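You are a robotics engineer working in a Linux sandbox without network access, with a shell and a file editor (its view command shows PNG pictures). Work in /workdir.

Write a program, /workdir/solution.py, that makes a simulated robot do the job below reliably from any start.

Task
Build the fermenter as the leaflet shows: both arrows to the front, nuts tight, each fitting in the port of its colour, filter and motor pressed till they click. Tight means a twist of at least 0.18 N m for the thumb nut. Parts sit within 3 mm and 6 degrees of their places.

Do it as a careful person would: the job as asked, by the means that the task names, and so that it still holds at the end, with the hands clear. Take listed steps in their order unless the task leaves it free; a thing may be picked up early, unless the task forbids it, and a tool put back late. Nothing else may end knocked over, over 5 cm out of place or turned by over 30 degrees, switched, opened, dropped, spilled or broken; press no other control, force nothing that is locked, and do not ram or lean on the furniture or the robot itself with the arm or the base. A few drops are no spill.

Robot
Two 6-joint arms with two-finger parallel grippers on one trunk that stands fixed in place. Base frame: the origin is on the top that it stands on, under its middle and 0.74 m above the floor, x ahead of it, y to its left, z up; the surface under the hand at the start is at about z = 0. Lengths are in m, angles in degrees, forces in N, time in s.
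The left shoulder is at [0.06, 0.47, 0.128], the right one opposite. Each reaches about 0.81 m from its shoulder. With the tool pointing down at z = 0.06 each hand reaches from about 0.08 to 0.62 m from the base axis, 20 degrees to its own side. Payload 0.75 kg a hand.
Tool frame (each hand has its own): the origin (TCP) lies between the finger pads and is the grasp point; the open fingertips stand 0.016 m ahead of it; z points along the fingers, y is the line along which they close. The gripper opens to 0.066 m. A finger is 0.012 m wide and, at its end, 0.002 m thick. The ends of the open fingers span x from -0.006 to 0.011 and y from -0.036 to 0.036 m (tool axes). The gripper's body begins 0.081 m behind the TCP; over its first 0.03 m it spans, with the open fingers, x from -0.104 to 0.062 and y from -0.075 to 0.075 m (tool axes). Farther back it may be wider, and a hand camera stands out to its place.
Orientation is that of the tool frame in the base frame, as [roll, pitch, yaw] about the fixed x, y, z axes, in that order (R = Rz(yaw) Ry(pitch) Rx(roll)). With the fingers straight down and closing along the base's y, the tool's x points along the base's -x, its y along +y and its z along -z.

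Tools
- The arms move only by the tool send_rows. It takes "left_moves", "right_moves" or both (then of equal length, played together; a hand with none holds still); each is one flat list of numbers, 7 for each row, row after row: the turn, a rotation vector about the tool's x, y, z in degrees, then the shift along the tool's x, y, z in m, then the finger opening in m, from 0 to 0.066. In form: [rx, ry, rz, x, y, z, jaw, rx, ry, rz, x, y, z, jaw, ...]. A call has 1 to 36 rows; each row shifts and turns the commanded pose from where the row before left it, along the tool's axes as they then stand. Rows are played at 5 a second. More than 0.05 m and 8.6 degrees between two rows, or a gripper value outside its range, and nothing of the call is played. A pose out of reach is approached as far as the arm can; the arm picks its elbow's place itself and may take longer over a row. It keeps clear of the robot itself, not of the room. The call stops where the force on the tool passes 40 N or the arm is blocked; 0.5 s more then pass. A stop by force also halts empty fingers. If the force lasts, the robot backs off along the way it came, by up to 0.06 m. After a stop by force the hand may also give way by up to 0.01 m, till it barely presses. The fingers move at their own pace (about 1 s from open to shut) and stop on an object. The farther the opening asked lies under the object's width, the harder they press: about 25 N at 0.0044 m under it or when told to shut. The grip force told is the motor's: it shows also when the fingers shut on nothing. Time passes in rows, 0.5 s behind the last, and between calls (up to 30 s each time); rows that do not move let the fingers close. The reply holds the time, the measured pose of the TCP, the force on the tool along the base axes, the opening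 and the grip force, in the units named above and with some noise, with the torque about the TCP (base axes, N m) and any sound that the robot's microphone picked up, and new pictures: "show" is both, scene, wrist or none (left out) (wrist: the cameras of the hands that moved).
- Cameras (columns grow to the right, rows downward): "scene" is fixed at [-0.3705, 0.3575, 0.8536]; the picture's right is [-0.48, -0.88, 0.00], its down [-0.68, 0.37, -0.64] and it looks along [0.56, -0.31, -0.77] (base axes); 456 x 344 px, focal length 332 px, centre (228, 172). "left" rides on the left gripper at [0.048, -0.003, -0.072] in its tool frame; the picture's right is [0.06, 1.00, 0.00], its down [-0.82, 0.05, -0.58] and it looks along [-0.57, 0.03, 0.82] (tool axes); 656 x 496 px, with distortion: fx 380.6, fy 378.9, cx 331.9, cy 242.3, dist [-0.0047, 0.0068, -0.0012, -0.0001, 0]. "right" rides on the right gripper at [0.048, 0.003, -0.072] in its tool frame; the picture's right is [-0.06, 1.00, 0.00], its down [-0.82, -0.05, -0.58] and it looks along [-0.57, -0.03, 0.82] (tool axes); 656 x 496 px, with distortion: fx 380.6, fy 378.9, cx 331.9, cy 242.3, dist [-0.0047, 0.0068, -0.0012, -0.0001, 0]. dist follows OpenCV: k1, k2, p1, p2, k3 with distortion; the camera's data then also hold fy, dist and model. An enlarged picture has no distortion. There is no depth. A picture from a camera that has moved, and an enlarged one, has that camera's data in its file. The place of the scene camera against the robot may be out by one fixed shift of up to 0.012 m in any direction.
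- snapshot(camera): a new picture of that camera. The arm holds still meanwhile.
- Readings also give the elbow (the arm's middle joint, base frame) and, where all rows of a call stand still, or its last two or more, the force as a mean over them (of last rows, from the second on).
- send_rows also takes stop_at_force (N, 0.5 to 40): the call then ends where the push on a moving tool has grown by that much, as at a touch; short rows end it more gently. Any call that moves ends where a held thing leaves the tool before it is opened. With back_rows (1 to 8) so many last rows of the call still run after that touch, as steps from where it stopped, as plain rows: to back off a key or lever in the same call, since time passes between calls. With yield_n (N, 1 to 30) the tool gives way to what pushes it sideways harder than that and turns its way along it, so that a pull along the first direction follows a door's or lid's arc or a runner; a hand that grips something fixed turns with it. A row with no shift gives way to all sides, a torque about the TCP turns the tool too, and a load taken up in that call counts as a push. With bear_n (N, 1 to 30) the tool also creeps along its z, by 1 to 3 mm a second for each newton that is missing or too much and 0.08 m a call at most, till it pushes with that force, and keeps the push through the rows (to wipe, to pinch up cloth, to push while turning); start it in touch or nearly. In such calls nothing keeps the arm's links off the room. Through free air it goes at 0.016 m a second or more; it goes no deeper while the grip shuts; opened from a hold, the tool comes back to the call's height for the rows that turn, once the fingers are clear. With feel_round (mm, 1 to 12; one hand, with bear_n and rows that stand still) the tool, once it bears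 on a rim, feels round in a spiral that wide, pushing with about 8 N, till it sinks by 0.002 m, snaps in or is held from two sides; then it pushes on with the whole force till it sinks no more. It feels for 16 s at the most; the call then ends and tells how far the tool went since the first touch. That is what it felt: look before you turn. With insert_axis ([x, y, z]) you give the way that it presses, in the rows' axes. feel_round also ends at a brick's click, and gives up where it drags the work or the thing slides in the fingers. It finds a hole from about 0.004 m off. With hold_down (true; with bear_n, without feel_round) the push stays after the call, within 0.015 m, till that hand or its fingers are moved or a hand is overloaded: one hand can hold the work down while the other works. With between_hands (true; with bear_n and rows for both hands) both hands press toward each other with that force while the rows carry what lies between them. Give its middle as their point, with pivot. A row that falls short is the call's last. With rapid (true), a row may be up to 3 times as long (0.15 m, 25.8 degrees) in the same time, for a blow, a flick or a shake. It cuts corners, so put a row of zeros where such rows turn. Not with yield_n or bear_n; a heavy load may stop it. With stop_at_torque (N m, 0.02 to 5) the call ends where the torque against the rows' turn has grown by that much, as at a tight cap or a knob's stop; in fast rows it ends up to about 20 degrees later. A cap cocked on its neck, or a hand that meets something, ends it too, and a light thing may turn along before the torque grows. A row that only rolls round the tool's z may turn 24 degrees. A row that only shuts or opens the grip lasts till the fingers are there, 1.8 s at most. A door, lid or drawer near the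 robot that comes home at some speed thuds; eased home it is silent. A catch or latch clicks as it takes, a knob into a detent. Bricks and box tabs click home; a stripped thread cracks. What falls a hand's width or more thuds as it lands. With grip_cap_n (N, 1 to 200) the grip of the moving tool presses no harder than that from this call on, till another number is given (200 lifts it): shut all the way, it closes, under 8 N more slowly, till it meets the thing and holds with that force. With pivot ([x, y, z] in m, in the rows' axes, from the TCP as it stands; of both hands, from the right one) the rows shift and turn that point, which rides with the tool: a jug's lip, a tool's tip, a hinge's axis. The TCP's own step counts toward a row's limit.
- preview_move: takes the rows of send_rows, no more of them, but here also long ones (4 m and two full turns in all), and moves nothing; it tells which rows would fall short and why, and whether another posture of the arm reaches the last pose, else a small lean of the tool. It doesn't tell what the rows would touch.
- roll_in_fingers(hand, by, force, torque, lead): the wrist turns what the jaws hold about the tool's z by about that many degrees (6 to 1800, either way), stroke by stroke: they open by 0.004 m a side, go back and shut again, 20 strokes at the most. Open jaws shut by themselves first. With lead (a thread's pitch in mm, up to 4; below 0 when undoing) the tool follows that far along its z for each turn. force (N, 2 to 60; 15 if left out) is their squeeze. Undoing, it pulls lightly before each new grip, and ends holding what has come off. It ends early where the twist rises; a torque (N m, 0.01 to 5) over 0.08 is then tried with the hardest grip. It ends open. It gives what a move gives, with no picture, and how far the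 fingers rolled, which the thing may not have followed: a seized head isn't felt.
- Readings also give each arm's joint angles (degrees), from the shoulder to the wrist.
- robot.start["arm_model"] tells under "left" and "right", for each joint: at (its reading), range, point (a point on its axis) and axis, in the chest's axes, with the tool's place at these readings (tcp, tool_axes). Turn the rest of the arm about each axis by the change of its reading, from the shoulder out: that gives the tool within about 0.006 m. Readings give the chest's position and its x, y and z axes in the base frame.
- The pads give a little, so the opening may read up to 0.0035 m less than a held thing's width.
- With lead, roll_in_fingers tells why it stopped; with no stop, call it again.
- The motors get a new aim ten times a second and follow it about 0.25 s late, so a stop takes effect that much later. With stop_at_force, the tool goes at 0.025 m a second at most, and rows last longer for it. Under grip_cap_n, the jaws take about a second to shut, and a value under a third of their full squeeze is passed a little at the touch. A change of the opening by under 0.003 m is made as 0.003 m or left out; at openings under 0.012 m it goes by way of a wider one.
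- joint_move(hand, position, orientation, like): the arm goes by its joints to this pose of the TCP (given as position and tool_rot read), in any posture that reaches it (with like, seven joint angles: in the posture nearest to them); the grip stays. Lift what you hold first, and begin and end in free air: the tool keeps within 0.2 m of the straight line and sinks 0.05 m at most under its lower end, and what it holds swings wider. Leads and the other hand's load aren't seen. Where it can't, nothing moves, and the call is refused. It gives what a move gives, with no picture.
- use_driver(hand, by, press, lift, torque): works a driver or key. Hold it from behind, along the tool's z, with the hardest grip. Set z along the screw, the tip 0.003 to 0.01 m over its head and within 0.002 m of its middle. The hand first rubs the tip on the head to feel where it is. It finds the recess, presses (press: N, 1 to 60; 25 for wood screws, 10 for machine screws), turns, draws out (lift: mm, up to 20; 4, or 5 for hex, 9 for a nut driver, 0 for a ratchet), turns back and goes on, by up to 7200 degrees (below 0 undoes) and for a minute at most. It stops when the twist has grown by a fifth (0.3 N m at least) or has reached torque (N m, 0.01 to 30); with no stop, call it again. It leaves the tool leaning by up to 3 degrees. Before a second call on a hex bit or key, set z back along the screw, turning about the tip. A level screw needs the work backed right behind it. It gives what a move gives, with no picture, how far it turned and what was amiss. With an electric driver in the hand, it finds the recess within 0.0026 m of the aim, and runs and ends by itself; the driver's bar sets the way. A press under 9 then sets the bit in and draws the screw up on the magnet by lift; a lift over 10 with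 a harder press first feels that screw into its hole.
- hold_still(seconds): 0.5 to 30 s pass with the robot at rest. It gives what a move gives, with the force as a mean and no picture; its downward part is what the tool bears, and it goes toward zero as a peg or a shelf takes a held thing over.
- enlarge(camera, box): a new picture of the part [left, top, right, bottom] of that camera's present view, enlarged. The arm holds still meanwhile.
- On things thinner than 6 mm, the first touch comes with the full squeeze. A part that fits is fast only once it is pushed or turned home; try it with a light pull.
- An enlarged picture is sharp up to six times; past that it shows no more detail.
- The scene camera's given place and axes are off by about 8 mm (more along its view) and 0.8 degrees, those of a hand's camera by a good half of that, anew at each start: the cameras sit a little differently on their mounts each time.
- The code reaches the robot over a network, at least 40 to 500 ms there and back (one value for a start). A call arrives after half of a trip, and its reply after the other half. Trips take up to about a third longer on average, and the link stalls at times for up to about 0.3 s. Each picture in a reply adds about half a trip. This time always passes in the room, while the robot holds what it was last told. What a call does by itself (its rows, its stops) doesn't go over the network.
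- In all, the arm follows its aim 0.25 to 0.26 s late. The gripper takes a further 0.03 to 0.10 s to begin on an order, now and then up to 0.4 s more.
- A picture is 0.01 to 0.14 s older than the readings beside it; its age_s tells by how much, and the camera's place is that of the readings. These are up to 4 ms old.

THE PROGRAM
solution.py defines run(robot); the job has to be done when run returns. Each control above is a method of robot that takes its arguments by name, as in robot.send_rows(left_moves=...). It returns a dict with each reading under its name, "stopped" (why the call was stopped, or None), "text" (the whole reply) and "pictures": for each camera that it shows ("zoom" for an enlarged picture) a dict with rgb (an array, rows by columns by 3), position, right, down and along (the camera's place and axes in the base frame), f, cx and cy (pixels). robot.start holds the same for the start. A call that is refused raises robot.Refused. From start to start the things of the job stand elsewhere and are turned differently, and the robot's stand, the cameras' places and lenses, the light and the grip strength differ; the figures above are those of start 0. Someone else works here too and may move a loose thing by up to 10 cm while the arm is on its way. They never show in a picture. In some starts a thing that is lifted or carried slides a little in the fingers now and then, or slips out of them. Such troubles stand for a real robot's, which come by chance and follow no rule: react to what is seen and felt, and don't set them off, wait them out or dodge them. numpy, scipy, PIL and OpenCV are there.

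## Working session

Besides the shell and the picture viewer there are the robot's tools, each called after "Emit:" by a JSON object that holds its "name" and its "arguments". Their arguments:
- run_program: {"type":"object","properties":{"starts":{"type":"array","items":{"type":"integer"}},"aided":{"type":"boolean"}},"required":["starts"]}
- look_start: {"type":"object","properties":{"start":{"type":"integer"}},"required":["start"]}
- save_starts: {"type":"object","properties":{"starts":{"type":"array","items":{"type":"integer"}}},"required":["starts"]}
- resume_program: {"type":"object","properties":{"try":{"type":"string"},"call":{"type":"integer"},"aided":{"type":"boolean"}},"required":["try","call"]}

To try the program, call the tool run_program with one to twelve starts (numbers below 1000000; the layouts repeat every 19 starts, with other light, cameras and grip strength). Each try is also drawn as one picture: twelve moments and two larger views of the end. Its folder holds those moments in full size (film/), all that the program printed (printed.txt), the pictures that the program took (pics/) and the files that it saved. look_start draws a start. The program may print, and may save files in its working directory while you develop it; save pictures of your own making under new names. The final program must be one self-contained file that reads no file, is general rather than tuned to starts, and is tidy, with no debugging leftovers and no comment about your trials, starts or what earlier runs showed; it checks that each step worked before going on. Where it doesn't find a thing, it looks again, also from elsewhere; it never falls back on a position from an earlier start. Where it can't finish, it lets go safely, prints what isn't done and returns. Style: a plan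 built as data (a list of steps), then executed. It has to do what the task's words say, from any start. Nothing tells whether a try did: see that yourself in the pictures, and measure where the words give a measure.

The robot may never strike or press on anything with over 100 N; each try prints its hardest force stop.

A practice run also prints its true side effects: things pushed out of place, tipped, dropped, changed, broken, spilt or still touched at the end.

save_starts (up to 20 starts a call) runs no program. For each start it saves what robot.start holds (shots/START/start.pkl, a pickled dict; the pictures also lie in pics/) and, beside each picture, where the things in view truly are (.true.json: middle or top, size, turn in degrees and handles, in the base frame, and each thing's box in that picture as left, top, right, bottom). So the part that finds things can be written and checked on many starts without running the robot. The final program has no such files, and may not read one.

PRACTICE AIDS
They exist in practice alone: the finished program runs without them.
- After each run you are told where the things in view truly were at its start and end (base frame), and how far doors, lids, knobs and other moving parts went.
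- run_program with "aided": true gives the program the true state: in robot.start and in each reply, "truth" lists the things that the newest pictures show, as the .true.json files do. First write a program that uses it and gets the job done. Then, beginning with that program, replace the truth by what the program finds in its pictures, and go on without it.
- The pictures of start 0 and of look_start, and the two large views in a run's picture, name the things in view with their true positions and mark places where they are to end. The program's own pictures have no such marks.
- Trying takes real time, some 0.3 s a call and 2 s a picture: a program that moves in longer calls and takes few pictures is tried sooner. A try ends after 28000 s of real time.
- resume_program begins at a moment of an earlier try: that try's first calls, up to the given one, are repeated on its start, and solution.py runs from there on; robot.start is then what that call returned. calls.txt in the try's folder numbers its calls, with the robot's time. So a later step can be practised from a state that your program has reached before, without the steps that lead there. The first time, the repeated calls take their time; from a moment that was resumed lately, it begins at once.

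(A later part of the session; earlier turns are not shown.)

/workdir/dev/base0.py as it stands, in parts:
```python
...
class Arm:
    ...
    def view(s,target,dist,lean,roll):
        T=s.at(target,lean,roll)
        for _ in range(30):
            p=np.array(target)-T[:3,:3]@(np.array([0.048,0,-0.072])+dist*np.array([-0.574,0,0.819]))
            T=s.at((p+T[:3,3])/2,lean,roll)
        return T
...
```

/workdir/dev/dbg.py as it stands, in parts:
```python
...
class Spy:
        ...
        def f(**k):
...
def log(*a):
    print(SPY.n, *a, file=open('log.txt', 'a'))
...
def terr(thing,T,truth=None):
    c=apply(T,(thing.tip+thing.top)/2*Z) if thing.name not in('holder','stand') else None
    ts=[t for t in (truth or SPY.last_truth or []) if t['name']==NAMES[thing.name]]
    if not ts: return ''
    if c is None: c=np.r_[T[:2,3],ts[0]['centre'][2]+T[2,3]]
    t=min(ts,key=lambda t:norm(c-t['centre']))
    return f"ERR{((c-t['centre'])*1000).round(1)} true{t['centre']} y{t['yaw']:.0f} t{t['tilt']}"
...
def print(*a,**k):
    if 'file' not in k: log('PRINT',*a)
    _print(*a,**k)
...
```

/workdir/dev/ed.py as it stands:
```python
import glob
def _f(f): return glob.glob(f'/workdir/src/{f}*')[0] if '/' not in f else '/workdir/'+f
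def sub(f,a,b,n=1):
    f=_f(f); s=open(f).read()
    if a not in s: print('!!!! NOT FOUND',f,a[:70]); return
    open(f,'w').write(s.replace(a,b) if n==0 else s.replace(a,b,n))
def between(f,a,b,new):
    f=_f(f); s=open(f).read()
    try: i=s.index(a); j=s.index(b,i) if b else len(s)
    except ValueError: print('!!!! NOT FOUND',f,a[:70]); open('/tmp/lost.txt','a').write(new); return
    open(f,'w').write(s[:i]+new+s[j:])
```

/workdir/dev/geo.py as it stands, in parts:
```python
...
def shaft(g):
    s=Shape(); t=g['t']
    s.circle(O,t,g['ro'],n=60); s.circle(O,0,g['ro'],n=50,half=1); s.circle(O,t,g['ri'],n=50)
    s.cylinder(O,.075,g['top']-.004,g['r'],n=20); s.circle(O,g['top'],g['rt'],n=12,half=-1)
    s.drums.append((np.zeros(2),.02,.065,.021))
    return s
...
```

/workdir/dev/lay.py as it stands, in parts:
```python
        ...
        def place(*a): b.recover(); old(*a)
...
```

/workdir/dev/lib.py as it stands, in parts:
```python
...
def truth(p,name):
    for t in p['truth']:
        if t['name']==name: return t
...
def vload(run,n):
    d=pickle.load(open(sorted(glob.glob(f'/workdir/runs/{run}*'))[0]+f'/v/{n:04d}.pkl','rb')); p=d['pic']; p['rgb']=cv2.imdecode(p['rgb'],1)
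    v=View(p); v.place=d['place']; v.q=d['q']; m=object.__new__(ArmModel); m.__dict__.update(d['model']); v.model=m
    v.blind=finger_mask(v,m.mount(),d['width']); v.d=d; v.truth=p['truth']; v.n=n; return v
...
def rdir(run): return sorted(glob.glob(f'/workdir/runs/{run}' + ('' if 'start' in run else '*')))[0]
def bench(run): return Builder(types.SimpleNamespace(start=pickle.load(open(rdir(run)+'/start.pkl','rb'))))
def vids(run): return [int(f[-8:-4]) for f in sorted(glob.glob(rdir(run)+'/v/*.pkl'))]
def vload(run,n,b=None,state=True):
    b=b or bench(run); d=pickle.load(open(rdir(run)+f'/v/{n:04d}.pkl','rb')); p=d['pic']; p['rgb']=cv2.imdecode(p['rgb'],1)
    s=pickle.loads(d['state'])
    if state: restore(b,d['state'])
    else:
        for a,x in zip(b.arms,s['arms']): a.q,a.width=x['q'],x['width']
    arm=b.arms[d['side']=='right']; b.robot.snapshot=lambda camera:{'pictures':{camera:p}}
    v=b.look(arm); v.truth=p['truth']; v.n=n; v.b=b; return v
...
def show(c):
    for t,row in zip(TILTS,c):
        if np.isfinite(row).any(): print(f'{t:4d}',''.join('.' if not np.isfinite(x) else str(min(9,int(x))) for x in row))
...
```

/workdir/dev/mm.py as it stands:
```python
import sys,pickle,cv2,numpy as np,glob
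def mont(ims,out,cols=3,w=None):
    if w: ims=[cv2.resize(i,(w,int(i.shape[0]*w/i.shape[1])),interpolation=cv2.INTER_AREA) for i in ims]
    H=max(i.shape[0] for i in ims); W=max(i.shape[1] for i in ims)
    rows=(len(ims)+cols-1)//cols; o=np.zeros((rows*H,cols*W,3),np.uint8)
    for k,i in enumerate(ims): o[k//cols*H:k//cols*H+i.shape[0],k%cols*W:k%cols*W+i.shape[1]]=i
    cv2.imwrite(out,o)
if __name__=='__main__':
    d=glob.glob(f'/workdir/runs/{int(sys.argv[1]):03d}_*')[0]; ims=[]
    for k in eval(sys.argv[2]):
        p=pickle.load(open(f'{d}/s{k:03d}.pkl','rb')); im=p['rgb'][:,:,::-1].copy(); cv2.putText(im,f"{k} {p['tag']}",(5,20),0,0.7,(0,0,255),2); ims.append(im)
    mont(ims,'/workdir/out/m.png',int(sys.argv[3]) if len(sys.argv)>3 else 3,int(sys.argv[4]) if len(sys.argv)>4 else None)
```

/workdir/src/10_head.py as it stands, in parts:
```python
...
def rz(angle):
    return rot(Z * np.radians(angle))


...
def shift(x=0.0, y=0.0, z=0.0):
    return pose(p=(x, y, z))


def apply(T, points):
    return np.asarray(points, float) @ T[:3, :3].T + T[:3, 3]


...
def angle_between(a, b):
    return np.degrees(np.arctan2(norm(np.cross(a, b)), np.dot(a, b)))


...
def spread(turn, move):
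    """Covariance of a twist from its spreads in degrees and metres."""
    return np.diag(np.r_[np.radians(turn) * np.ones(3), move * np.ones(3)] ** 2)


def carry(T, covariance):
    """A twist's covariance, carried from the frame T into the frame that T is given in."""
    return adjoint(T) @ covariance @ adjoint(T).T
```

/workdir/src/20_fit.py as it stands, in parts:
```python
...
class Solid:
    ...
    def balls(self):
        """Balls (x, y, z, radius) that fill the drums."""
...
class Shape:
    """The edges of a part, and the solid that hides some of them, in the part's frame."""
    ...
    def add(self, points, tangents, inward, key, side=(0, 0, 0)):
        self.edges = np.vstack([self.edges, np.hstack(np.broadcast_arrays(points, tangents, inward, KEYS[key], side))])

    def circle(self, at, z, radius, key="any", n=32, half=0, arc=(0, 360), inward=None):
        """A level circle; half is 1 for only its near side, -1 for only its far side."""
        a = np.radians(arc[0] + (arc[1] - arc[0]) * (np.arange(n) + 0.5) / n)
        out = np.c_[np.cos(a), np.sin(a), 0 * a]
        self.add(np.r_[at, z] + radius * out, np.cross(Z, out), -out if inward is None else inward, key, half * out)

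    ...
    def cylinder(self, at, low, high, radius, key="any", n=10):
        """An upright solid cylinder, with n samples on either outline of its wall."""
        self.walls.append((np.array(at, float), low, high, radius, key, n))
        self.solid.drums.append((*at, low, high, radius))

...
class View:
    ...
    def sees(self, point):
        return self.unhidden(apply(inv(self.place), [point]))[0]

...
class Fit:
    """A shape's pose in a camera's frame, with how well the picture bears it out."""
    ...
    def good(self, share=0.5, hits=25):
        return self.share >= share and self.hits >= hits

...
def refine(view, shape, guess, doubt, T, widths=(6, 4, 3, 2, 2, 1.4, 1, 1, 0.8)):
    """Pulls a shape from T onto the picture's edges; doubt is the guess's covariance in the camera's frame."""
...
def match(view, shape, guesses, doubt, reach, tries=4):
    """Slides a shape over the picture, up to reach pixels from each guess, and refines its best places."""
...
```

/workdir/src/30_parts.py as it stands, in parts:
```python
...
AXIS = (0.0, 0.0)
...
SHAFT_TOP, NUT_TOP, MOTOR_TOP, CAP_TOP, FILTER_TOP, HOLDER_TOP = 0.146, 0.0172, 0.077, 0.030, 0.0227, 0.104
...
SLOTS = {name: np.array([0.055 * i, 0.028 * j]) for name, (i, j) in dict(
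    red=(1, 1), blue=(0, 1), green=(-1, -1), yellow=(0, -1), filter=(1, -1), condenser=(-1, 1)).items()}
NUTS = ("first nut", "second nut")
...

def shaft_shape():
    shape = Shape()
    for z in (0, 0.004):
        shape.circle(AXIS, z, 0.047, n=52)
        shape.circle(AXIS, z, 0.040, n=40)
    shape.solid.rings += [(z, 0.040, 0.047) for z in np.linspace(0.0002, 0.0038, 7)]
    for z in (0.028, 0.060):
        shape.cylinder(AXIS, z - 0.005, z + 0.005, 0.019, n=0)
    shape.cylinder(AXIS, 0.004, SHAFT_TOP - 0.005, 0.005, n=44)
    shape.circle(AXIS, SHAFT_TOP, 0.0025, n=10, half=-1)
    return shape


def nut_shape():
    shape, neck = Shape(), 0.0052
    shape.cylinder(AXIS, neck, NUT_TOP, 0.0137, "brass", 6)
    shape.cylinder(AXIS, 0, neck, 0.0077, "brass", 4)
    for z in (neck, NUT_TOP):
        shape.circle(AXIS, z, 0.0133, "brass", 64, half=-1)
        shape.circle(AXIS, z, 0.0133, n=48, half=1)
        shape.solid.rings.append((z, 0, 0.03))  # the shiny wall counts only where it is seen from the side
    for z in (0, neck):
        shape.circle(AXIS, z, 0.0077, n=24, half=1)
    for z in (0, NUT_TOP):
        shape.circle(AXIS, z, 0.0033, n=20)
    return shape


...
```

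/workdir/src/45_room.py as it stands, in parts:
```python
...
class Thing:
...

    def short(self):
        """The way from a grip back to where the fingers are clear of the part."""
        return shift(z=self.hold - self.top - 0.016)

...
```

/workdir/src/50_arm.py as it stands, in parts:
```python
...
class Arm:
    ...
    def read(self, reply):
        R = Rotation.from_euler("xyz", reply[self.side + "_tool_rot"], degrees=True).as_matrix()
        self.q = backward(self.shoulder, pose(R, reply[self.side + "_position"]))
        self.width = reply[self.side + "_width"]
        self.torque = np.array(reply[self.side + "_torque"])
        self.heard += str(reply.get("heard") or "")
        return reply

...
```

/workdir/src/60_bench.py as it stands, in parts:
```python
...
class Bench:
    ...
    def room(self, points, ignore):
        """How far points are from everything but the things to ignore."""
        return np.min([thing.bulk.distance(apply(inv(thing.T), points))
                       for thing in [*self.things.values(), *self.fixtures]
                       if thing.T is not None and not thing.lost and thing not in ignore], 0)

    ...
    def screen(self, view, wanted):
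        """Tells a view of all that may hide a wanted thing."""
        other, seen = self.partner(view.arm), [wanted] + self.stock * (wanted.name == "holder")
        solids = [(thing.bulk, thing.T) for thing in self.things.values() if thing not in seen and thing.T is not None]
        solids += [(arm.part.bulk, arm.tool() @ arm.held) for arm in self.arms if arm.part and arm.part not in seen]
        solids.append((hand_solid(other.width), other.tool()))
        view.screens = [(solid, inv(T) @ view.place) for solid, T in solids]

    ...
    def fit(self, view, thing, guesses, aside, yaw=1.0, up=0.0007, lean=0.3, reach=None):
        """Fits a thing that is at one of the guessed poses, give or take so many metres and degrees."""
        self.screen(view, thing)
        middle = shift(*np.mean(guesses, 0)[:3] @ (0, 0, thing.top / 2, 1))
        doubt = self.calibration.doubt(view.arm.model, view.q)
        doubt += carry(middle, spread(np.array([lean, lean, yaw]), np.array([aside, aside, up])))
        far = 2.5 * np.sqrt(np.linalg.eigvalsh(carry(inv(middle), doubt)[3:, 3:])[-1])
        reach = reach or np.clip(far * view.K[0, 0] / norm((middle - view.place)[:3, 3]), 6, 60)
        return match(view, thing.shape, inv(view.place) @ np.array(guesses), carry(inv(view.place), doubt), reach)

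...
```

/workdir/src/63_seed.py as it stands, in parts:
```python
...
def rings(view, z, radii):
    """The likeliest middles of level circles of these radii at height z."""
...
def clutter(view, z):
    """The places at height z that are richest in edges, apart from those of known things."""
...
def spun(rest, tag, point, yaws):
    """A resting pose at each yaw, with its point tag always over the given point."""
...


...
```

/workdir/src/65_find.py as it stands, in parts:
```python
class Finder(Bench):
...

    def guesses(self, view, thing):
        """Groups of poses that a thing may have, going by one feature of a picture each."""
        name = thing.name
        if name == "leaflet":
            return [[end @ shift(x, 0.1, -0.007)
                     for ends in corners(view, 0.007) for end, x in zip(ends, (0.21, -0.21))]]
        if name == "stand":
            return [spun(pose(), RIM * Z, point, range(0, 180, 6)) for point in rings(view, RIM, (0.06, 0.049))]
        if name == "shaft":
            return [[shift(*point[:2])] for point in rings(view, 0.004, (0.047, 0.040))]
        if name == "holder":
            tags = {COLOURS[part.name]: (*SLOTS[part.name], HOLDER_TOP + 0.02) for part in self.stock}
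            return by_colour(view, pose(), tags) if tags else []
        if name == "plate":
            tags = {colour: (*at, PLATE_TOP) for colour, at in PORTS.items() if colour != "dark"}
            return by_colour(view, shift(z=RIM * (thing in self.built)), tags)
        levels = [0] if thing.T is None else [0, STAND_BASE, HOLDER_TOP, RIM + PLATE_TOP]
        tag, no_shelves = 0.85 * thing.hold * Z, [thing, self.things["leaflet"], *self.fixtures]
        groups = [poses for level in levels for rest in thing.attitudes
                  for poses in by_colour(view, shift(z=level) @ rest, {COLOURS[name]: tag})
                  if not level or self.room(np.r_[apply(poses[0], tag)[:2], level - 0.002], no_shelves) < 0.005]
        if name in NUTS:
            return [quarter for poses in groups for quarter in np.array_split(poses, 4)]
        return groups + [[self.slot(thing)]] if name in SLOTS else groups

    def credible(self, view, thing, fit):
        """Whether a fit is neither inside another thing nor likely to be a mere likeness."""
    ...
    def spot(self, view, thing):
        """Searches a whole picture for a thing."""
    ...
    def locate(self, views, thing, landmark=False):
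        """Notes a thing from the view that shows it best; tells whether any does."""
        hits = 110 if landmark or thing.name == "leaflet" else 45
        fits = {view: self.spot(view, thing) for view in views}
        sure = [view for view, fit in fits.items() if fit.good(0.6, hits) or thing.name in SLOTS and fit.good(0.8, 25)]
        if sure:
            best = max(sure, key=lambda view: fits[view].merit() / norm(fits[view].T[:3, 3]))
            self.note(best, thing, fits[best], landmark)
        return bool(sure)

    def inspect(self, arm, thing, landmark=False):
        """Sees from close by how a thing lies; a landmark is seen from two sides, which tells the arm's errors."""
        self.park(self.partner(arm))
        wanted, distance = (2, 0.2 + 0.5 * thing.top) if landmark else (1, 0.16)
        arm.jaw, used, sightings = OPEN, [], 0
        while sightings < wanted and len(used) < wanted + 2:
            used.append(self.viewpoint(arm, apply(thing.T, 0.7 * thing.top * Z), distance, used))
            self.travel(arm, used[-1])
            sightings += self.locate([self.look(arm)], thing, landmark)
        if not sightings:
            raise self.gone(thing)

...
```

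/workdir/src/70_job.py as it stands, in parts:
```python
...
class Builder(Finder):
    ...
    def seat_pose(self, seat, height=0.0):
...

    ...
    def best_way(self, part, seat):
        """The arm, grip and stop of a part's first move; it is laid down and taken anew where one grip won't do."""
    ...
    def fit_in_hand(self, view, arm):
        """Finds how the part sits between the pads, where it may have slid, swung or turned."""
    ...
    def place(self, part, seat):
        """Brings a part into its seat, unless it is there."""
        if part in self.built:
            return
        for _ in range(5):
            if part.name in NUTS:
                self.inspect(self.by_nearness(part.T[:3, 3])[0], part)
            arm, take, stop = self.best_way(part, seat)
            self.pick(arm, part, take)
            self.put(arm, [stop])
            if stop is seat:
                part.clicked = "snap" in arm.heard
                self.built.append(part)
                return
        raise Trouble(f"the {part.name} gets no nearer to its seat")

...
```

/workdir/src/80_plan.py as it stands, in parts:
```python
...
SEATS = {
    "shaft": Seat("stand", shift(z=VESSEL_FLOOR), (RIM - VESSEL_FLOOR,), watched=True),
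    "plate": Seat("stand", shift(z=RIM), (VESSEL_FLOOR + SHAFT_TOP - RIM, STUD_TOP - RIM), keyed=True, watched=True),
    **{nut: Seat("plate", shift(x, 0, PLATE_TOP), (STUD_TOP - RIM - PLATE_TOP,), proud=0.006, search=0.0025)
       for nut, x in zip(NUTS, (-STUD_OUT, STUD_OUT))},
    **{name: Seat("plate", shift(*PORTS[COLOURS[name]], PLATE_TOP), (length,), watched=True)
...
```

View /workdir/out/m.png

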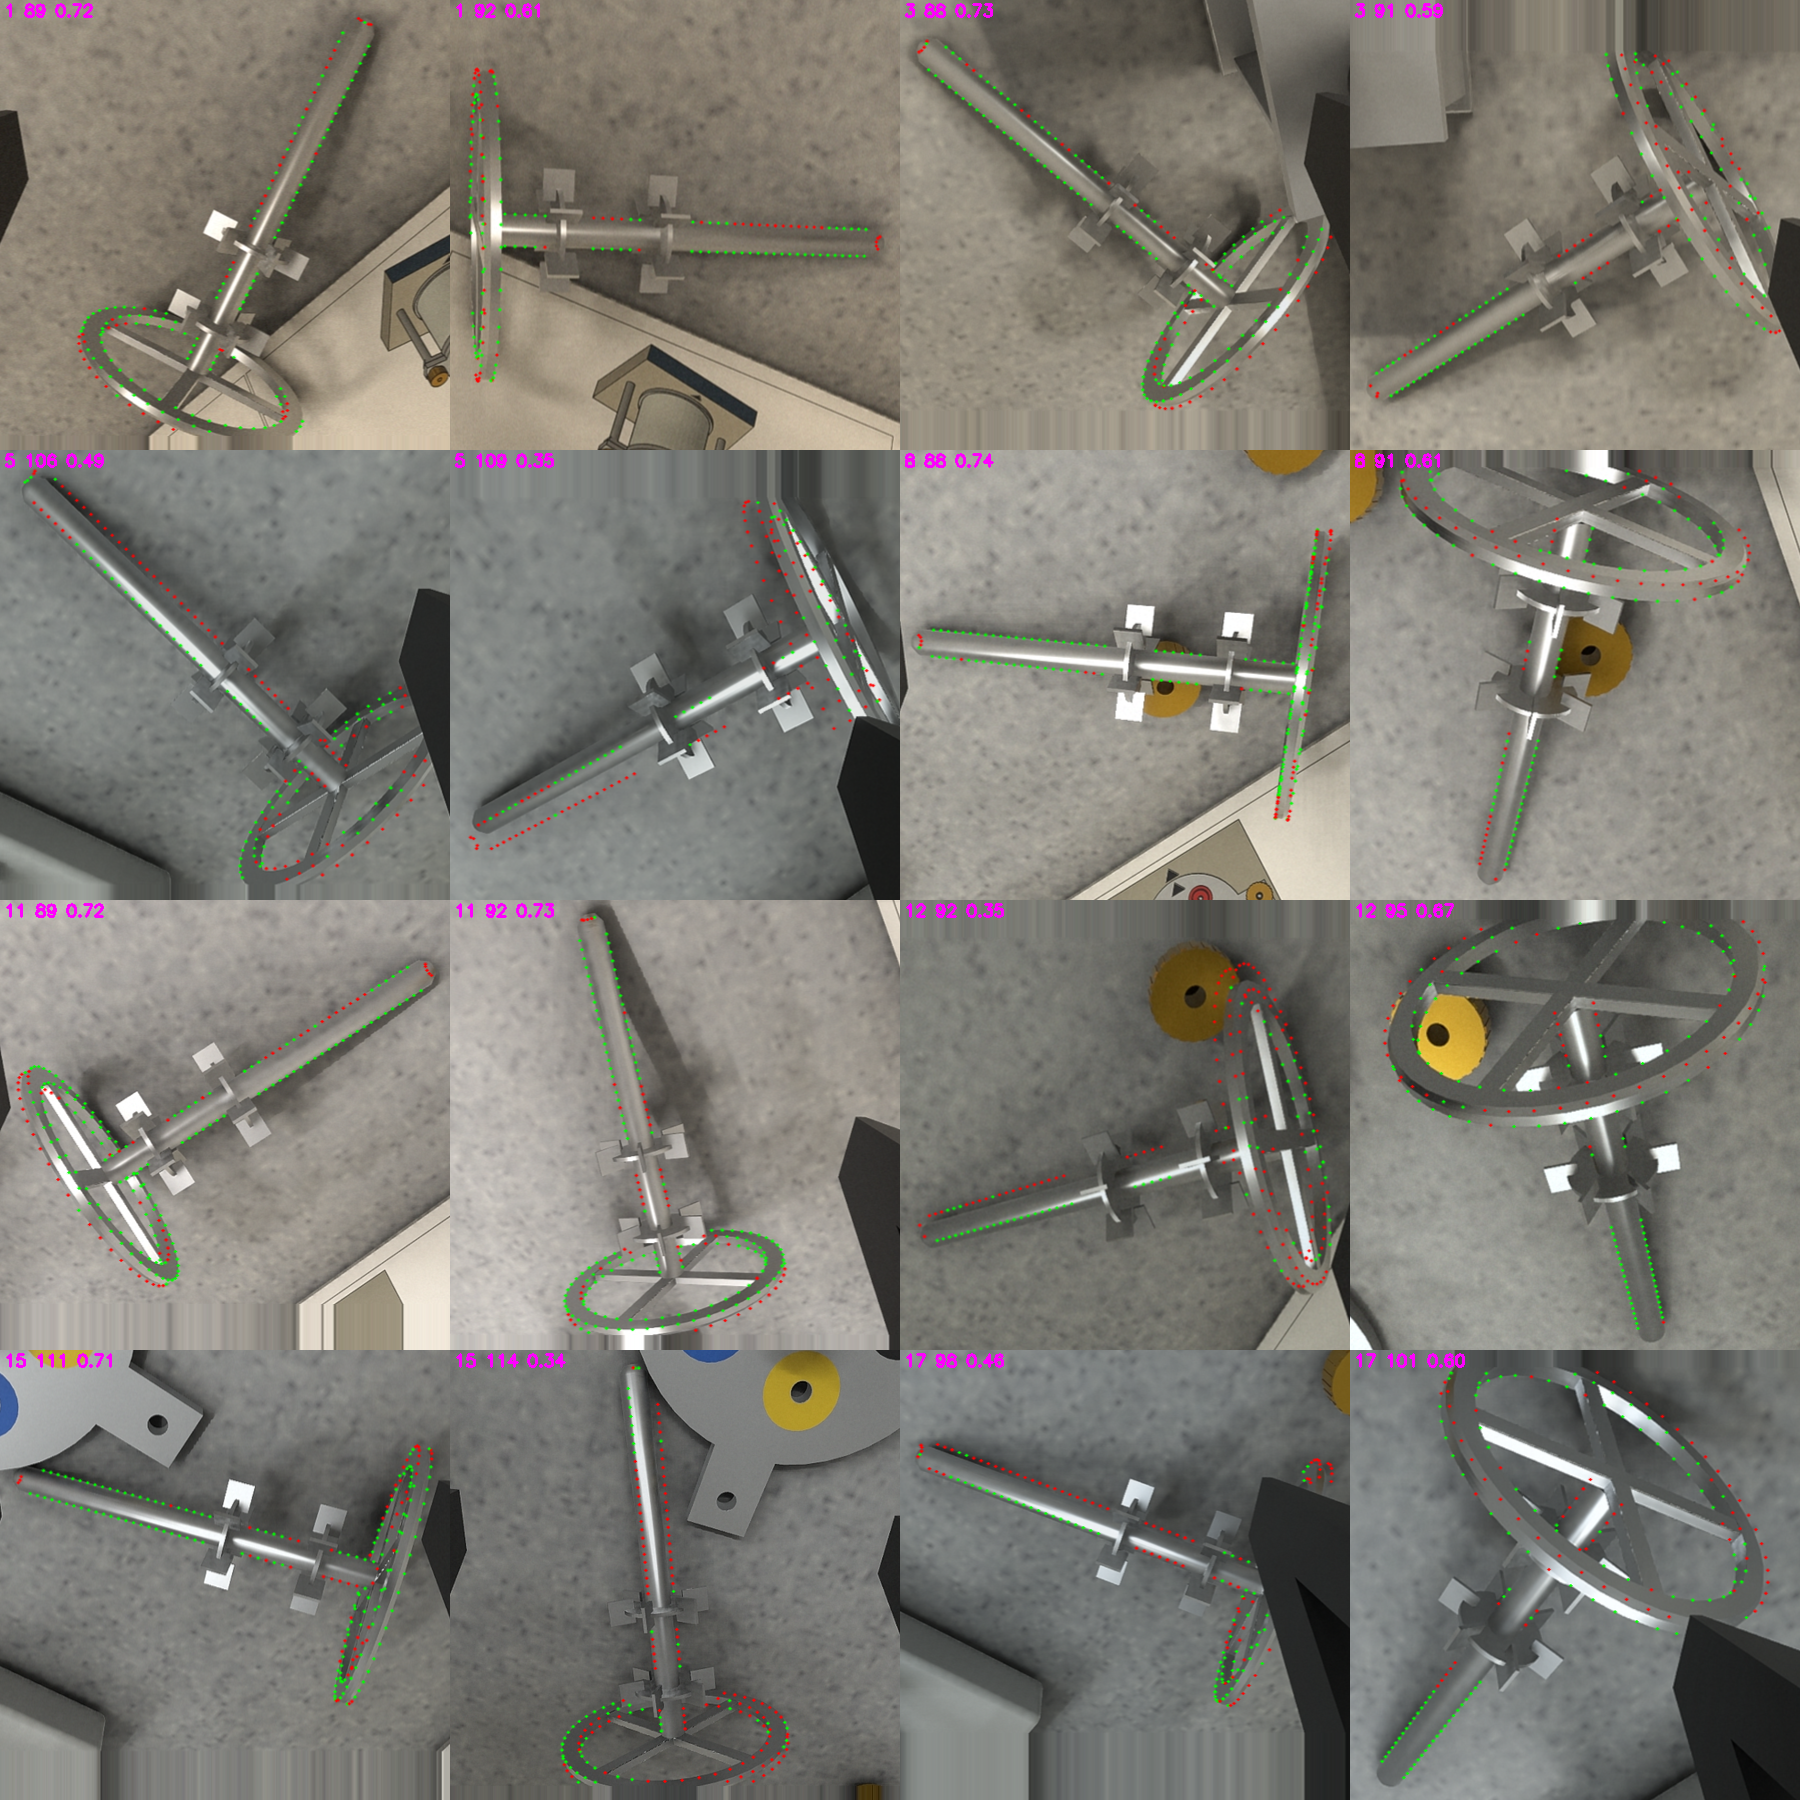

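```bash
cd /workdir && cat > dev/l4.py <<'EOF'
"""geometry of the shaft from enlarged views"""
exec(open('/workdir/dev/lib.py').read())
def mk(lo=0,hi=0.004,ro=0.047,ri=0.040,rr=0.005,top=0.146,n=24):
    shape = Shape()
    for z in (lo, hi):
        shape.circle(AXIS, z, ro, n=72); shape.circle(AXIS, z, ri, n=60)
    shape.solid.rings += [(z, ri, ro) for z in np.linspace(lo+0.0002, hi-0.0002, 7)]
    for z in (0.028, 0.060): shape.cylinder(AXIS, z - 0.005, z + 0.005, 0.019, n=0)
    shape.cylinder(AXIS, hi, SHAFT_TOP - 0.005, rr, n=n)
    shape.circle(AXIS, top, 0.0025, n=10, half=-1)
    return shape
V=[]
for s in (1,3,5,8,11,12,15,17):
    run=f'059_start{s}'; b=bench(run); sh=b.things['shaft']; sh.shape=mk(-0.001,n=12)
    for k,n in enumerate(vids(run)[-6:]):
        if k not in(1,3): continue
        v=vload(run,n,b); t=truth({'truth':v.truth},'stirrer shaft')
        poses=spun(sh.attitudes[1],0.073*Z,np.array(t['centre']),range(0,360,4))
        fit=b.fit(v,sh,poses,0.008,6,0.002,1)
        fit=match(v,sh.shape,[fit.T],carry(fit.T,spread(2,0.008)),25,12); print(s,n,round(fit.share,2)); V.append((v,fit.T))
def score(**k):
    sh=mk(**k); return np.mean([refine(v,sh,T,carry(T,spread(2,0.004)),T,(3,2,2,1.4,1,1,0.8)).share for v,T in V])
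P=dict(lo=-0.001,ro=0.047,ri=0.040,rr=0.005,top=0.146)
for rep in range(2):
  for key,st in dict(lo=0.0004,ro=0.0003,ri=0.0003,rr=0.0002,top=0.0007).items():
    c=[(score(**{**P,key:P[key]+i*st}),P[key]+i*st) for i in (-2,-1,0,1,2)]; P[key]=max(c)[1]; print(key,[(round(x*1000,1),round(float(s),3)) for s,x in c])
EOF
python dev/l4.py
```

```text
1 89 0.62
1 92 0.55
3 88 0.63
3 91 0.39
5 106 0.63
5 109 0.56
8 88 0.69
8 91 0.46
11 89 0.64
11 92 0.63
12 92 0.27
12 95 0.47
15 111 0.54
15 114 0.53
17 98 0.53
17 101 0.42
lo [(-1.8, 0.53), (-1.4, 0.537), (-1.0, 0.549), (-0.6, 0.56), (-0.2, 0.614)]
ro [(46.4, 0.606), (46.7, 0.613), (47.0, 0.614), (47.3, 0.583), (47.6, 0.54)]
ri [(39.4, 0.521), (39.7, 0.572), (40.0, 0.614), (40.3, 0.616), (40.6, 0.596)]
rr [(4.6, 0.567), (4.8, 0.596), (5.0, 0.616), (5.2, 0.6), (5.4, 0.562)]
top [(144.6, 0.617), (145.3, 0.618), (146.0, 0.616), (146.7, 0.616), (147.4, 0.618)]
lo [(-1.0, 0.547), (-0.6, 0.572), (-0.2, 0.618), (0.2, 0.565), (0.6, 0.541)]
ro [(46.4, 0.58), (46.7, 0.601), (47.0, 0.618), (47.3, 0.618), (47.6, 0.596)]
ri [(39.7, 0.53), (40.0, 0.585), (40.3, 0.618), (40.6, 0.615), (40.9, 0.588)]
rr [(4.6, 0.567), (4.8, 0.592), (5.0, 0.618), (5.2, 0.608), (5.4, 0.565)]
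top [(143.9, 0.621), (144.6, 0.62), (145.3, 0.618), (146.0, 0.618), (146.7, 0.616)]
```

```bash
cd /workdir && cat > dev/l5.py <<'EOF'
"""sweep views of the lying shaft: true and false fits"""
exec(open('/workdir/dev/lib.py').read()); cv2.setNumThreads(1)
def mk(n=24,no=72,ni=60):
    shape = Shape()
    for z in (0, 0.004):
        shape.circle(AXIS, z, 0.047, n=no); shape.circle(AXIS, z, 0.040, n=ni)
    shape.solid.rings += [(z, 0.040, 0.047) for z in np.linspace(0.0002, 0.0038, 7)]
    for z in (0.028, 0.060): shape.cylinder(AXIS, z - 0.005, z + 0.005, 0.019, n=0)
    shape.cylinder(AXIS, 0.004, SHAFT_TOP - 0.005, 0.005, n=n)
    shape.circle(AXIS, SHAFT_TOP, 0.0025, n=10, half=-1)
    return shape
def old():
    shape = Shape()
    shape.circle(AXIS, 0.004, 0.047, n=72)
    shape.circle(AXIS, 0.004, 0.040, n=60)
    shape.cylinder(AXIS, 0.075, SHAFT_TOP - 0.005, 0.005, n=18)
    shape.circle(AXIS, SHAFT_TOP, 0.0025, n=10, half=-1)
    shape.cylinder(AXIS, 0.02, 0.065, 0.019, n=0)
    return shape
def both():
    shape=old(); shape.circle(AXIS, 0, 0.047, n=72); shape.circle(AXIS, 0, 0.040, n=60); shape.solid.rings.append((0.002,0.034,0.053)); return shape
SH=dict(old=old(),both=both(),full=mk(36,52,40))
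YAW={1:112,3:-55,5:172.5,8:-129,11:77,12:-121,15:-155,17:-160.5}
if __name__=='__main__':
  for s in map(int,sys.argv[1:]):
    run=f'059_start{s}'; b=bench(run); sh=b.things['shaft']; balls=sh.bulk.balls()
    c=np.array(truth({'truth':vload(run,vids(run)[-1],b).truth},'stirrer shaft')['centre'])
    for n in vids(run)[-19:-6]:
        v=vload(run,n,b); b.screen(v,sh); G=[]; pts=clutter(v,0.035)
        for p in pts:
            poses=spun(sh.attitudes[1],0.03*Z,p,range(0,360,6))
            ok=b.room((poses@np.array([(0,0,z,1) for z in (0,0.07,0.14)]).T)[:,:3].transpose(0,2,1),[sh]).min(1)>-0.003
            if ok.any(): G.append(poses[ok])
        out=''
        tag=c-0.043*rz(YAW[s])[:,0]; d=[round(1000*norm((p-tag)[:2])) for p in pts]
        for name,sh.shape in SH.items():
            F=[b.fit(v,sh,g,0.01,6) for g in G]; F=[f for f in F if b.credible(v,sh,f) and f.hits>=45]
            istrue=lambda f:norm(apply(v.place@f.T,0.073*Z)-c)<0.018 and angle_between((v.place@f.T)[:3,2]*(1,1,0),rz(YAW[s])[:,0])<8
            t=max([f for f in F if istrue(f)],key=Fit.merit,default=Fit(0)); f=max([f for f in F if not istrue(f)],key=lambda f:f.share,default=Fit(0))
            out+=f' | {name} '+(f'T {t.share:.2f}/{t.count}' if t.count else ' '*10)+(f' f {f.share:.2f}/{f.count}' if f.share>0.44 else ' '*11)
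        if 'T' in out or ' f ' in out or v.sees(c): print(s,n,v.arm.side[0],int(v.sees(c)),f'{norm(c-v.place[:3,3]):.2f}',(int(np.argmin(d)),min(d)) if d else '',out,flush=True)
EOF
(python dev/l5.py 1 3 5 8 > out/a.txt &  python dev/l5.py 11 12 15 17 > out/b.txt; wait); cat out/a.txt out/b.txt
```

```text
1 60 l 1 0.39 (0, 13)  | old T 0.53/130            | both T 0.58/215            | full T 0.56/172           
1 62 l 0 0.44 (2, 82)  | old                       | both            f 0.48/217 | full                      
1 64 l 1 0.43 (0, 11)  | old T 0.53/141            | both            f 0.56/280 | full T 0.55/176           
1 66 l 0 0.45 (0, 253)  | old            f 0.49/159 | both                       | full                      
1 73 r 1 0.71 (0, 33)  | old            f 0.49/135 | both                       | full                      
1 75 r 1 0.70 (1, 2)  | old T 0.72/113            | both T 0.72/114            | full T 0.54/126           
1 80 l 1 0.45 (1, 20)  | old T 0.62/100 f 0.64/162 | both T 0.50/169            | full T 0.61/122           
1 82 l 1 0.40 (2, 24)  | old T 0.53/105            | both                       | full                      
1 84 l 1 0.38 (0, 16)  | old T 0.52/136 f 0.45/123 | both T 0.48/185            | full T 0.57/173           
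1 86 l 1 0.42 (0, 26)  | old                       | both            f 0.46/178 | full                      
3 58 l 1 0.53 (0, 23)  | old            f 0.66/154 | both            f 0.52/286 | full            f 0.47/217
3 60 l 0 0.72 (0, 420)  | old                       | both            f 0.45/146 | full                      
3 62 l 1 0.67 (3, 357)  | old                       | both                       | full                      
3 64 l 1 0.66 (3, 244)  | old                       | both                       | full                      
3 71 r 1 0.45 (2, 45)  | old                       | both                       | full                      
3 73 r 0 0.46 (1, 25)  | old T 0.55/132            | both T 0.55/225            | full T 0.47/144           
3 78 l 1 0.58 (0, 310)  | old                       | both                       | full                      
3 80 l 1 0.57 (0, 32)  | old T 0.68/156            | both                       | full T 0.60/172           
5 77 l 1 0.39 (0, 23)  | old T 0.60/173 f 0.65/130 | both T 0.59/279 f 0.57/291 | full T 0.59/188           
5 79 l 1 0.41 (0, 15)  | old                       | both                       | full                      
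5 81 l 1 0.39 (0, 20)  | old T 0.64/173 f 0.66/139 | both T 0.67/305            | full T 0.67/238           
5 83 l 1 0.38 (1, 24)  | old            f 0.54/117 | both            f 0.47/240 | full            f 0.46/142
5 85 l 1 0.40 (2, 23)  | old T 0.50/167 f 0.47/131 | both T 0.51/182            | full T 0.58/196           
5 90 r 0 0.72 (0, 164)  | old            f 0.67/132 | both                       | full                      
5 92 r 0 0.69 (0, 192)  | old            f 0.50/124 | both                       | full                      
5 99 l 1 0.37 (0, 32)  | old T 0.55/146 f 0.48/124 | both T 0.58/224 f 0.46/158 | full T 0.58/166           
5 101 l 0 0.39 (0, 30)  | old T 0.52/133            | both T 0.50/140            | full T 0.53/150           
8 59 l 1 0.39 (0, 11)  | old            f 0.55/131 | both            f 0.46/210 | full T 0.57/179           
8 61 l 1 0.38 (0, 9)  | old T 0.49/164            | both                       | full T 0.45/184           
8 63 l 1 0.38 (0, 5)  | old            f 0.48/119 | both                       | full T 0.61/183           
8 65 l 1 0.39 (0, 14)  | old            f 0.61/129 | both            f 0.55/223 | full            f 0.47/141
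8 67 l 1 0.42 (1, 63)  | old            f 0.54/119 | both            f 0.51/214 | full            f 0.45/138
8 74 r 0 0.74 (1, 229)  | old            f 0.44/124 | both                       | full                      
8 76 r 0 0.76 (1, 297)  | old            f 0.45/150 | both            f 0.45/150 | full                      
8 79 l 0 0.42 (3, 243)  | old                       | both            f 0.44/120 | full                      
8 81 l 0 0.38 (3, 105)  | old            f 0.46/127 | both            f 0.45/150 | full                      
11 60 l 1 0.38 (1, 9)  | old T 0.57/173 f 0.45/172 | both T 0.64/277            | full T 0.61/202           
11 64 l 1 0.43 (0, 16)  | old T 0.64/173            | both T 0.61/204            | full T 0.53/197           
11 66 l 0 0.44 (0, 18)  | old T 0.66/132            | both T 0.59/237            | full T 0.68/153           
11 68 l 1 0.47 (2, 252)  | old                       | both                       | full                      
11 73 r 0 0.66 (1, 121)  | old            f 0.48/132 | both                       | full                      
11 75 r 1 0.65 (0, 20)  | old            f 0.56/105 | both            f 0.55/94 | full T 0.61/114           
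11 80 l 1 0.42 (1, 30)  | old T 0.37/173            | both T 0.35/234            | full T 0.36/191           
11 82 l 1 0.38 (0, 6)  | old T 0.64/173 f 0.66/173 | both T 0.59/283 f 0.52/305 | full T 0.61/190           
11 84 l 1 0.39 (0, 85)  | old                       | both                       | full                      
11 86 l 1 0.44 (0, 47)  | old                       | both                       | full                      
12 63 l 1 0.37 (0, 10)  | old T 0.56/173            | both                       | full T 0.52/190           
12 65 l 1 0.43 (0, 12)  | old T 0.55/129            | both T 0.52/130            | full T 0.46/151           
12 67 l 1 0.40 (0, 4)  | old            f 0.57/169 | both            f 0.46/276 | full T 0.51/182           
12 69 l 1 0.40 (0, 9)  | old T 0.56/126            | both            f 0.44/158 | full T 0.46/134           
12 71 l 1 0.42 (0, 13)  | old T 0.60/152            | both T 0.51/243            | full T 0.53/172           
12 78 r 1 0.66 (2, 9)  | old                       | both            f 0.60/89 | full                      
12 80 r 1 0.67 (1, 16)  | old                       | both                       | full                      
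12 83 l 1 0.39 (0, 36)  | old            f 0.75/133 | both            f 0.59/234 | full            f 0.44/174
12 85 l 1 0.37 (0, 5)  | old T 0.50/173            | both T 0.49/234            | full T 0.48/192           
12 87 l 1 0.39 (0, 9)  | old T 0.61/137            | both T 0.50/136            | full T 0.62/154           
15 82 l 1 0.39 (0, 9)  | old T 0.52/170 f 0.59/115 | both            f 0.58/197 | full T 0.53/192 f 0.46/141
15 84 l 1 0.43 (0, 51)  | old            f 0.45/135 | both                       | full                      
15 86 l 1 0.41 (0, 5)  | old T 0.62/156            | both                       | full T 0.59/174           
15 88 l 1 0.41 (0, 34)  | old            f 0.66/164 | both            f 0.61/264 | full            f 0.52/183
15 90 l 1 0.44 (0, 15)  | old                       | both                       | full T 0.49/175           
15 95 r 0 0.69 (0, 156)  | old            f 0.81/67 | both            f 0.53/129 | full            f 0.56/108
15 97 r 0 0.67 (1, 183)  | old            f 0.45/130 | both                       | full                      
15 102 l 1 0.40 (1, 13)  | old T 0.54/134            | both T 0.53/152            | full T 0.51/147           
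15 104 l 1 0.38 (0, 7)  | old T 0.68/173            | both T 0.62/280            | full T 0.66/184           
15 106 l 1 0.39 (0, 7)  | old T 0.66/171 f 0.82/98 | both            f 0.61/189 | full T 0.54/183 f 0.58/133
17 69 l 1 0.38 (0, 7)  | old                       | both                       | full T 0.33/194           
17 71 l 1 0.48 (0, 26)  | old                       | both                       | full                      
17 73 l 1 0.44 (0, 10)  | old T 0.55/152            | both            f 0.44/237 | full T 0.53/169           
17 75 l 1 0.43 (1, 23)  | old                       | both                       | full T 0.63/216           
17 77 l 0 0.45 (1, 212)  | old            f 0.90/157 | both            f 0.49/289 | full            f 0.48/218
17 82 r 0 0.63 (0, 145)  | old            f 0.49/145 | both                       | full            f 0.47/155
17 84 r 0 0.60 (1, 19)  | old                       | both                       | full            f 0.50/121
17 89 l 1 0.40 (0, 6)  | old            f 0.45/161 | both                       | full T 0.52/196           
17 91 l 1 0.39 (0, 9)  | old            f 0.51/173 | both                       | full T 0.51/193           
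17 93 l 1 0.42 (0, 21)  | old T 0.69/115            | both T 0.69/115            | full T 0.52/135           
```

```bash
cd /workdir && ls -d runs/*/v | sed 's/runs\///; s/\/v//' | tr '\n' ' '; cat > dev/l6.py <<'EOF'
"""upright shaft: old against full model"""
__name__='x'; exec(open('/workdir/dev/l5.py').read()); del SH['both']
for run in sys.argv[1:]:
    b=bench(run); sh=b.things['shaft']; done=set()
    for l in open(rdir(run)+'/log.txt'):
        w=l.split()
        if len(w)>4 and w[1] in('fit','hand') and w[3]=='shaft' and (w[0],w[1]) not in done and len(done)<7:
            done.add((w[0],w[1])); out=''
            for name,shape in SH.items():
                v=vload(run,int(w[0]),b); sh.shape=shape; zoom=v.K[0,0]>450
                if zoom:
                    host=b.things['stand']; f=b.fit(v,host,[host.T],0.0015,0.3,0.0015,0.1)
                    if f.good(0.4,60): v.place=host.T@inv(f.T)
                if w[1]=='hand': f=b.fit_in_hand(v,next(a for a in b.arms if a.part))
                elif sh.T[2,3]>0.02: f=b.fit(v,sh,[b.seat_pose(SEATS['shaft'])],0.001,1,0.003,1); w[1]='seat'
                else: f=b.fit(v,sh,[sh.T],0.005,2)
                out+=f' | {f.share:.2f}/{f.count:3d} '+terr(sh,v.place@f.T,v.truth).split('true')[0][3:]
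            print(run,w[0],w[1],'z' if zoom else ' ',out,flush=True)
EOF
```

```text
010_start14 011_start14 012_start14 013_start14 014_start14 016_start14 017_start14 018_start14 020_start1 021_start10 021_start12 021_start15 021_start18 021_start2 021_start4 021_start5 021_start8 022_start1 022_start5 023_start22 023_start24 023_start27 023_start28 023_start29 023_start30 025_start24 026_start29 027_start31 027_start32 027_start33 027_start34 027_start35 027_start36 027_start37 027_start38 027_start40 027_start43 027_start45 027_start48 033_start31 033_start43 034_start37 034_start38 034_start45 034_start58 034_start59 034_start60 034_start61 034_start63 034_start65 034_start66 034_start67 034_start68 035_start37 035_start58 035_start60 035_start61 035_start62 035_start69 035_start70 035_start71 035_start72 035_start73 035_start74 035_start87 036_start58 036_start61 036_start62 036_start72 036_start74 036_start87 037_start37 037_start58 037_start60 037_start61 037_start62 037_start72 038_start37 038_start58 038_start60 038_start61 038_start62 038_start72 039_start76 039_start77 039_start78 039_start79 039_start80 039_start81 039_start82 039_start83 039_start84 039_start85 039_start86 039_start88 042_start100 042_start107 042_start112 042_start115 042_start119 042_start121 042_start130 042_start131 042_start132 042_start133 042_start138 042_start141 045_start0 045_start11 045_start14 045_start3 045_start5 045_start7 046_start15 046_start18 046_start2 046_start8 047_start15 047_start18 047_start2 047_start8 049_start181 049_start187 049_start188 052_start205 052_start214 053_start205 054_start205 054_start211 054_start214 055_start211 056_start211 059_start1 059_start11 059_start12 059_start15 059_start17 059_start3 059_start5 059_start8 
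```

```bash
cd /workdir && (python dev/l6.py $(ls runs | grep ^039) > out/a.txt &  python dev/l6.py $(ls runs | grep ^042) > out/b.txt; wait); cat out/a.txt out/b.txt > out/c.txt; python - <<'EOF'
import re,numpy as np,collections
D=collections.defaultdict(list)
for l in open('/workdir/out/c.txt'):
    p=l.split('|'); k=' '.join(p[0].split()[2:]); r=[list(map(float,re.findall(r'-?\d+\.?\d*',x))) for x in p[1:]]
    if len(r[0])<5: continue
    d=np.linalg.norm(np.subtract(r[0][2:],r[1][2:])); D[k].append((r[0][0],r[1][0],r[0][1],r[1][1],d))
    if d>1.5 or r[1][0]<0.55: print(l.rstrip())
for k,v in D.items(): v=np.array(v); print(k,len(v),'mean',v.mean(0).round(2),'min',v.min(0).round(2))
EOF
```

```text
042_start112 37 fit    | 0.14/ 91 [ 60.2 -24.   -1.1]  | 0.14/ 92 [ 57.9 -22.1  -1.1]
fit 51 mean [  0.81   0.72 113.63 120.67   0.19] min [ 0.14  0.14 64.   67.    0.  ]
hand z 25 mean [8.2000e-01 7.0000e-01 1.1572e+02 1.4460e+02 1.3000e-01] min [  0.7   0.6 113.  103.    0. ]
seat z 24 mean [ 0.86  0.87 19.96 20.    0.18] min [ 0.7  0.7 19.  20.   0. ]
seat 2 mean [ 0.68  0.72 25.   25.    0.  ] min [ 0.56  0.6  25.   25.    0.  ]
```

```bash
cd /workdir && python - <<'EOF'
exec(open('/workdir/dev/ed.py').read())
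between('30','def shaft_shape():','def nut_shape','''def shaft_shape():
    shape = Shape()
    shape.circle(AXIS, 0.004, 0.047, n=72)
    shape.circle(AXIS, 0.004, 0.040, n=60)
    shape.cylinder(AXIS, 0.075, SHAFT_TOP - 0.005, 0.005, n=18)
    shape.circle(AXIS, SHAFT_TOP, 0.0025, n=10, half=-1)
    shape.cylinder(AXIS, 0.02, 0.065, 0.019, n=0)
    return shape


@cache
def toppled_shaft_shape():
    """The shaft from the side, where its whole rod and both faces of its foot show."""
    shape = Shape()
    for z in (0, 0.004):
        shape.circle(AXIS, z, 0.047, n=52)
        shape.circle(AXIS, z, 0.040, n=40)
    shape.solid.rings += [(z, 0.040, 0.047) for z in np.linspace(0.0002, 0.0038, 7)]
    shape.cylinder(AXIS, 0.004, SHAFT_TOP - 0.005, 0.005, n=36)
    for z in (0.023, 0.055):
        shape.cylinder(AXIS, z, z + 0.01, 0.019, n=0)
    return shape


''')
sub('45','''    def short(self):''','''    def toppled(self, T):
        """Whether this is the shaft and T has it on its side, where it is hard to tell from the table."""
        return self.name == "shaft" and T[2, 2] < 0.5

    def short(self):''')
sub('60','''        return match(view, thing.shape, inv(view.place) @ np.array(guesses), carry(inv(view.place), doubt), reach)''',
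'''        shape = toppled_shaft_shape() if thing.toppled(guesses[0]) else thing.shape
        return match(view, shape, inv(view.place) @ np.array(guesses), carry(inv(view.place), doubt), reach)''')
sub('65','''            return [[shift(*point[:2])] for point in rings(view, 0.004, (0.047, 0.040))]
''','''            upright = [[shift(*point[:2])] for point in rings(view, 0.004, (0.047, 0.040))]
            return upright if thing.T is None else [*upright, *self.toppled_guesses(view, thing)]
''')
sub('65','''    def guesses(self, view, thing):''','''    def toppled_guesses(self, view, shaft):
        """Groups of poses in which the shaft lies clear of all else, with its blades on a patch of edges."""
        for point in clutter(view, 0.035):
            poses = spun(shaft.attitudes[1], 0.03 * Z, point, range(0, 360, 4))
            gaps = [self.room((poses @ (0, 0, z, 1))[:, :3], [shaft]) for z in (0, 0.07, 0.14)]
            yield from np.array_split(poses[np.min(gaps, axis=0) > -0.01], 3)

    def guesses(self, view, thing):''')
sub('65','''        sure = [view for view, fit in fits.items() if fit.good(0.6, hits) or thing.name in SLOTS and fit.good(0.8, 25)]
''','''        sure = [view for view, fit in fits.items() if fit.good(0.6, hits) or thing.name in SLOTS and fit.good(0.8, 25)
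                or thing.toppled(view.place @ fit.T) and fit.good(0.5, 80)]
''')
sub('65','''(2, 0.2 + 0.5 * thing.top) if landmark else (1, 0.16)''','''(2, 0.2 + 0.5 * thing.top) if landmark else (1, max(0.16, 1.7 * thing.top))''')
sub('70','''            if part.name in NUTS:
                self.inspect''','''            if part.name in NUTS or part.toppled(part.T):
                self.inspect''')
EOF
cat > dev/l7.py <<'EOF'
"""spot on all views of the lying shaft, and the way to its seat"""
exec(open('/workdir/dev/lib.py').read()); cv2.setNumThreads(1)
YAW={1:112,3:-55,5:172.5,8:-129,11:77,12:-121,15:-155,17:-160.5}
for s in map(int,sys.argv[1:]):
    run=f'059_start{s}'; b=bench(run); sh=b.things['shaft']; out=''
    c=np.array(truth({'truth':vload(run,vids(run)[-1],b).truth},'stirrer shaft')['centre']); t=time.time()
    for k,n in enumerate(vids(run)[-19:]):
        v=vload(run,n,b); out+=' ||'*(k==13)
        if v.K[0,0]>450: continue
        f=b.spot(v,sh); T=v.place@f.T
        ok=norm(apply(T,0.073*Z)-c)<0.018 and angle_between(T[:3,2]*(1,1,0),rz(YAW[s])[:,0])<8
        if ok or f.share>0.45 or k>12: out+=f" {n}:{'T' if ok else ('f' if sh.toppled(T) else 'u')+'(%d)'%(1000*norm(apply(T,0.073*Z)-c))}{f.share:.2f}/{f.count}"
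    print(s,out,f'{(time.time()-t)/17:.1f}s',flush=True)
    sh.T=spun(sh.attitudes[1],0.073*Z,c,[YAW[s]])[0]; sh.lost=False; out=[]
    try:
        for _ in range(5):
            arm,take,stop=b.best_way(sh,SEATS['shaft']); lean=angle_between((sh.T@take)[:3,2],-Z); sh.T=b.seat_pose(stop)
            out.append(f"{arm.side[0]} {np.degrees(np.arctan2(take[2,0],-take[2,2])):.0f} (hand {lean:.0f}) -> {stop.host or 'T'} {sh.T[:2,3].round(2)}")
            if stop is SEATS['shaft']: break
    except Trouble as e: out.append(str(e))
    print('   ',' | '.join(out),flush=True)
EOF
(python dev/l7.py 1 3 5 8 > out/a.txt &  python dev/l7.py 11 12 15 17 > out/b.txt; wait); cat out/a.txt out/b.txt
```

```text
1  60:T0.44/166 64:T0.55/171 73:f(66)0.48/87 75:T0.57/115 84:f(57)0.46/145 || 88:T0.30/162 91:T0.49/155 94:f(22)0.28/150 97:f(50)0.30/137 4.9s
    l -80 (hand 27) -> T [0.26 0.18] | l -20 (hand 20) -> stand [ 0.17 -0.05]
3  || 87:f(33)0.26/190 90:T0.37/146 93:f(51)0.31/182 96:f(11)0.29/182 4.6s
    r -70 (hand 37) -> T [ 0.32 -0.5 ] | r -0 (hand 0) -> stand [ 0.16 -0.05]
5  77:f(97)0.47/232 81:T0.65/226 || 105:T0.56/154 108:f(28)0.25/201 111:T0.39/188 114:f(26)0.32/153 4.7s
    l -70 (hand 37) -> T [0.28 0.24] | l -0 (hand 0) -> stand [0.18 0.05]
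8  59:T0.60/171 61:T0.49/172 63:T0.62/178 65:T0.41/188 85:f(116)0.46/56 || 87:f(105)0.36/149 90:T0.38/173 93:f(21)0.35/190 95:T0.37/175 4.9s
    l -80 (hand 27) -> T [0.18 0.24] | l -0 (hand 0) -> stand [0.17 0.05]
11  60:T0.62/197 75:T0.63/106 82:T0.61/185 || 88:T0.34/166 91:f(78)0.26/203 94:T0.46/175 97:T0.37/164 5.4s
    l -70 (hand 37) -> T [0.28 0.16] | l -20 (hand 20) -> stand [ 0.17 -0.05]
12  65:T0.50/150 69:T0.53/137 76:f(90)0.49/94 78:T0.71/42 80:T0.64/64 85:T0.54/168 87:T0.61/153 || 91:T0.34/146 94:T0.60/182 97:T0.37/165 100:T0.38/184 4.9s
    l -80 (hand 27) -> T [0.32 0.42] | l -20 (hand 20) -> stand [ 0.16 -0.05]
15  82:T0.54/187 86:T0.59/174 95:f(159)0.45/71 102:T0.44/146 104:T0.67/178 106:T0.58/183 || 110:f(185)0.41/137 113:T0.34/172 116:T0.37/183 119:f(55)0.28/176 4.7s
    no grip suits the shaft
17  69:T0.54/186 89:T0.46/191 91:T0.45/187 || 97:f(69)0.22/188 100:T0.30/179 103:T0.28/189 106:f(88)0.23/179 5.1s
    r 80 (hand 27) -> T [ 0.32 -0.5 ] | r -0 (hand 0) -> stand [ 0.17 -0.05]
```

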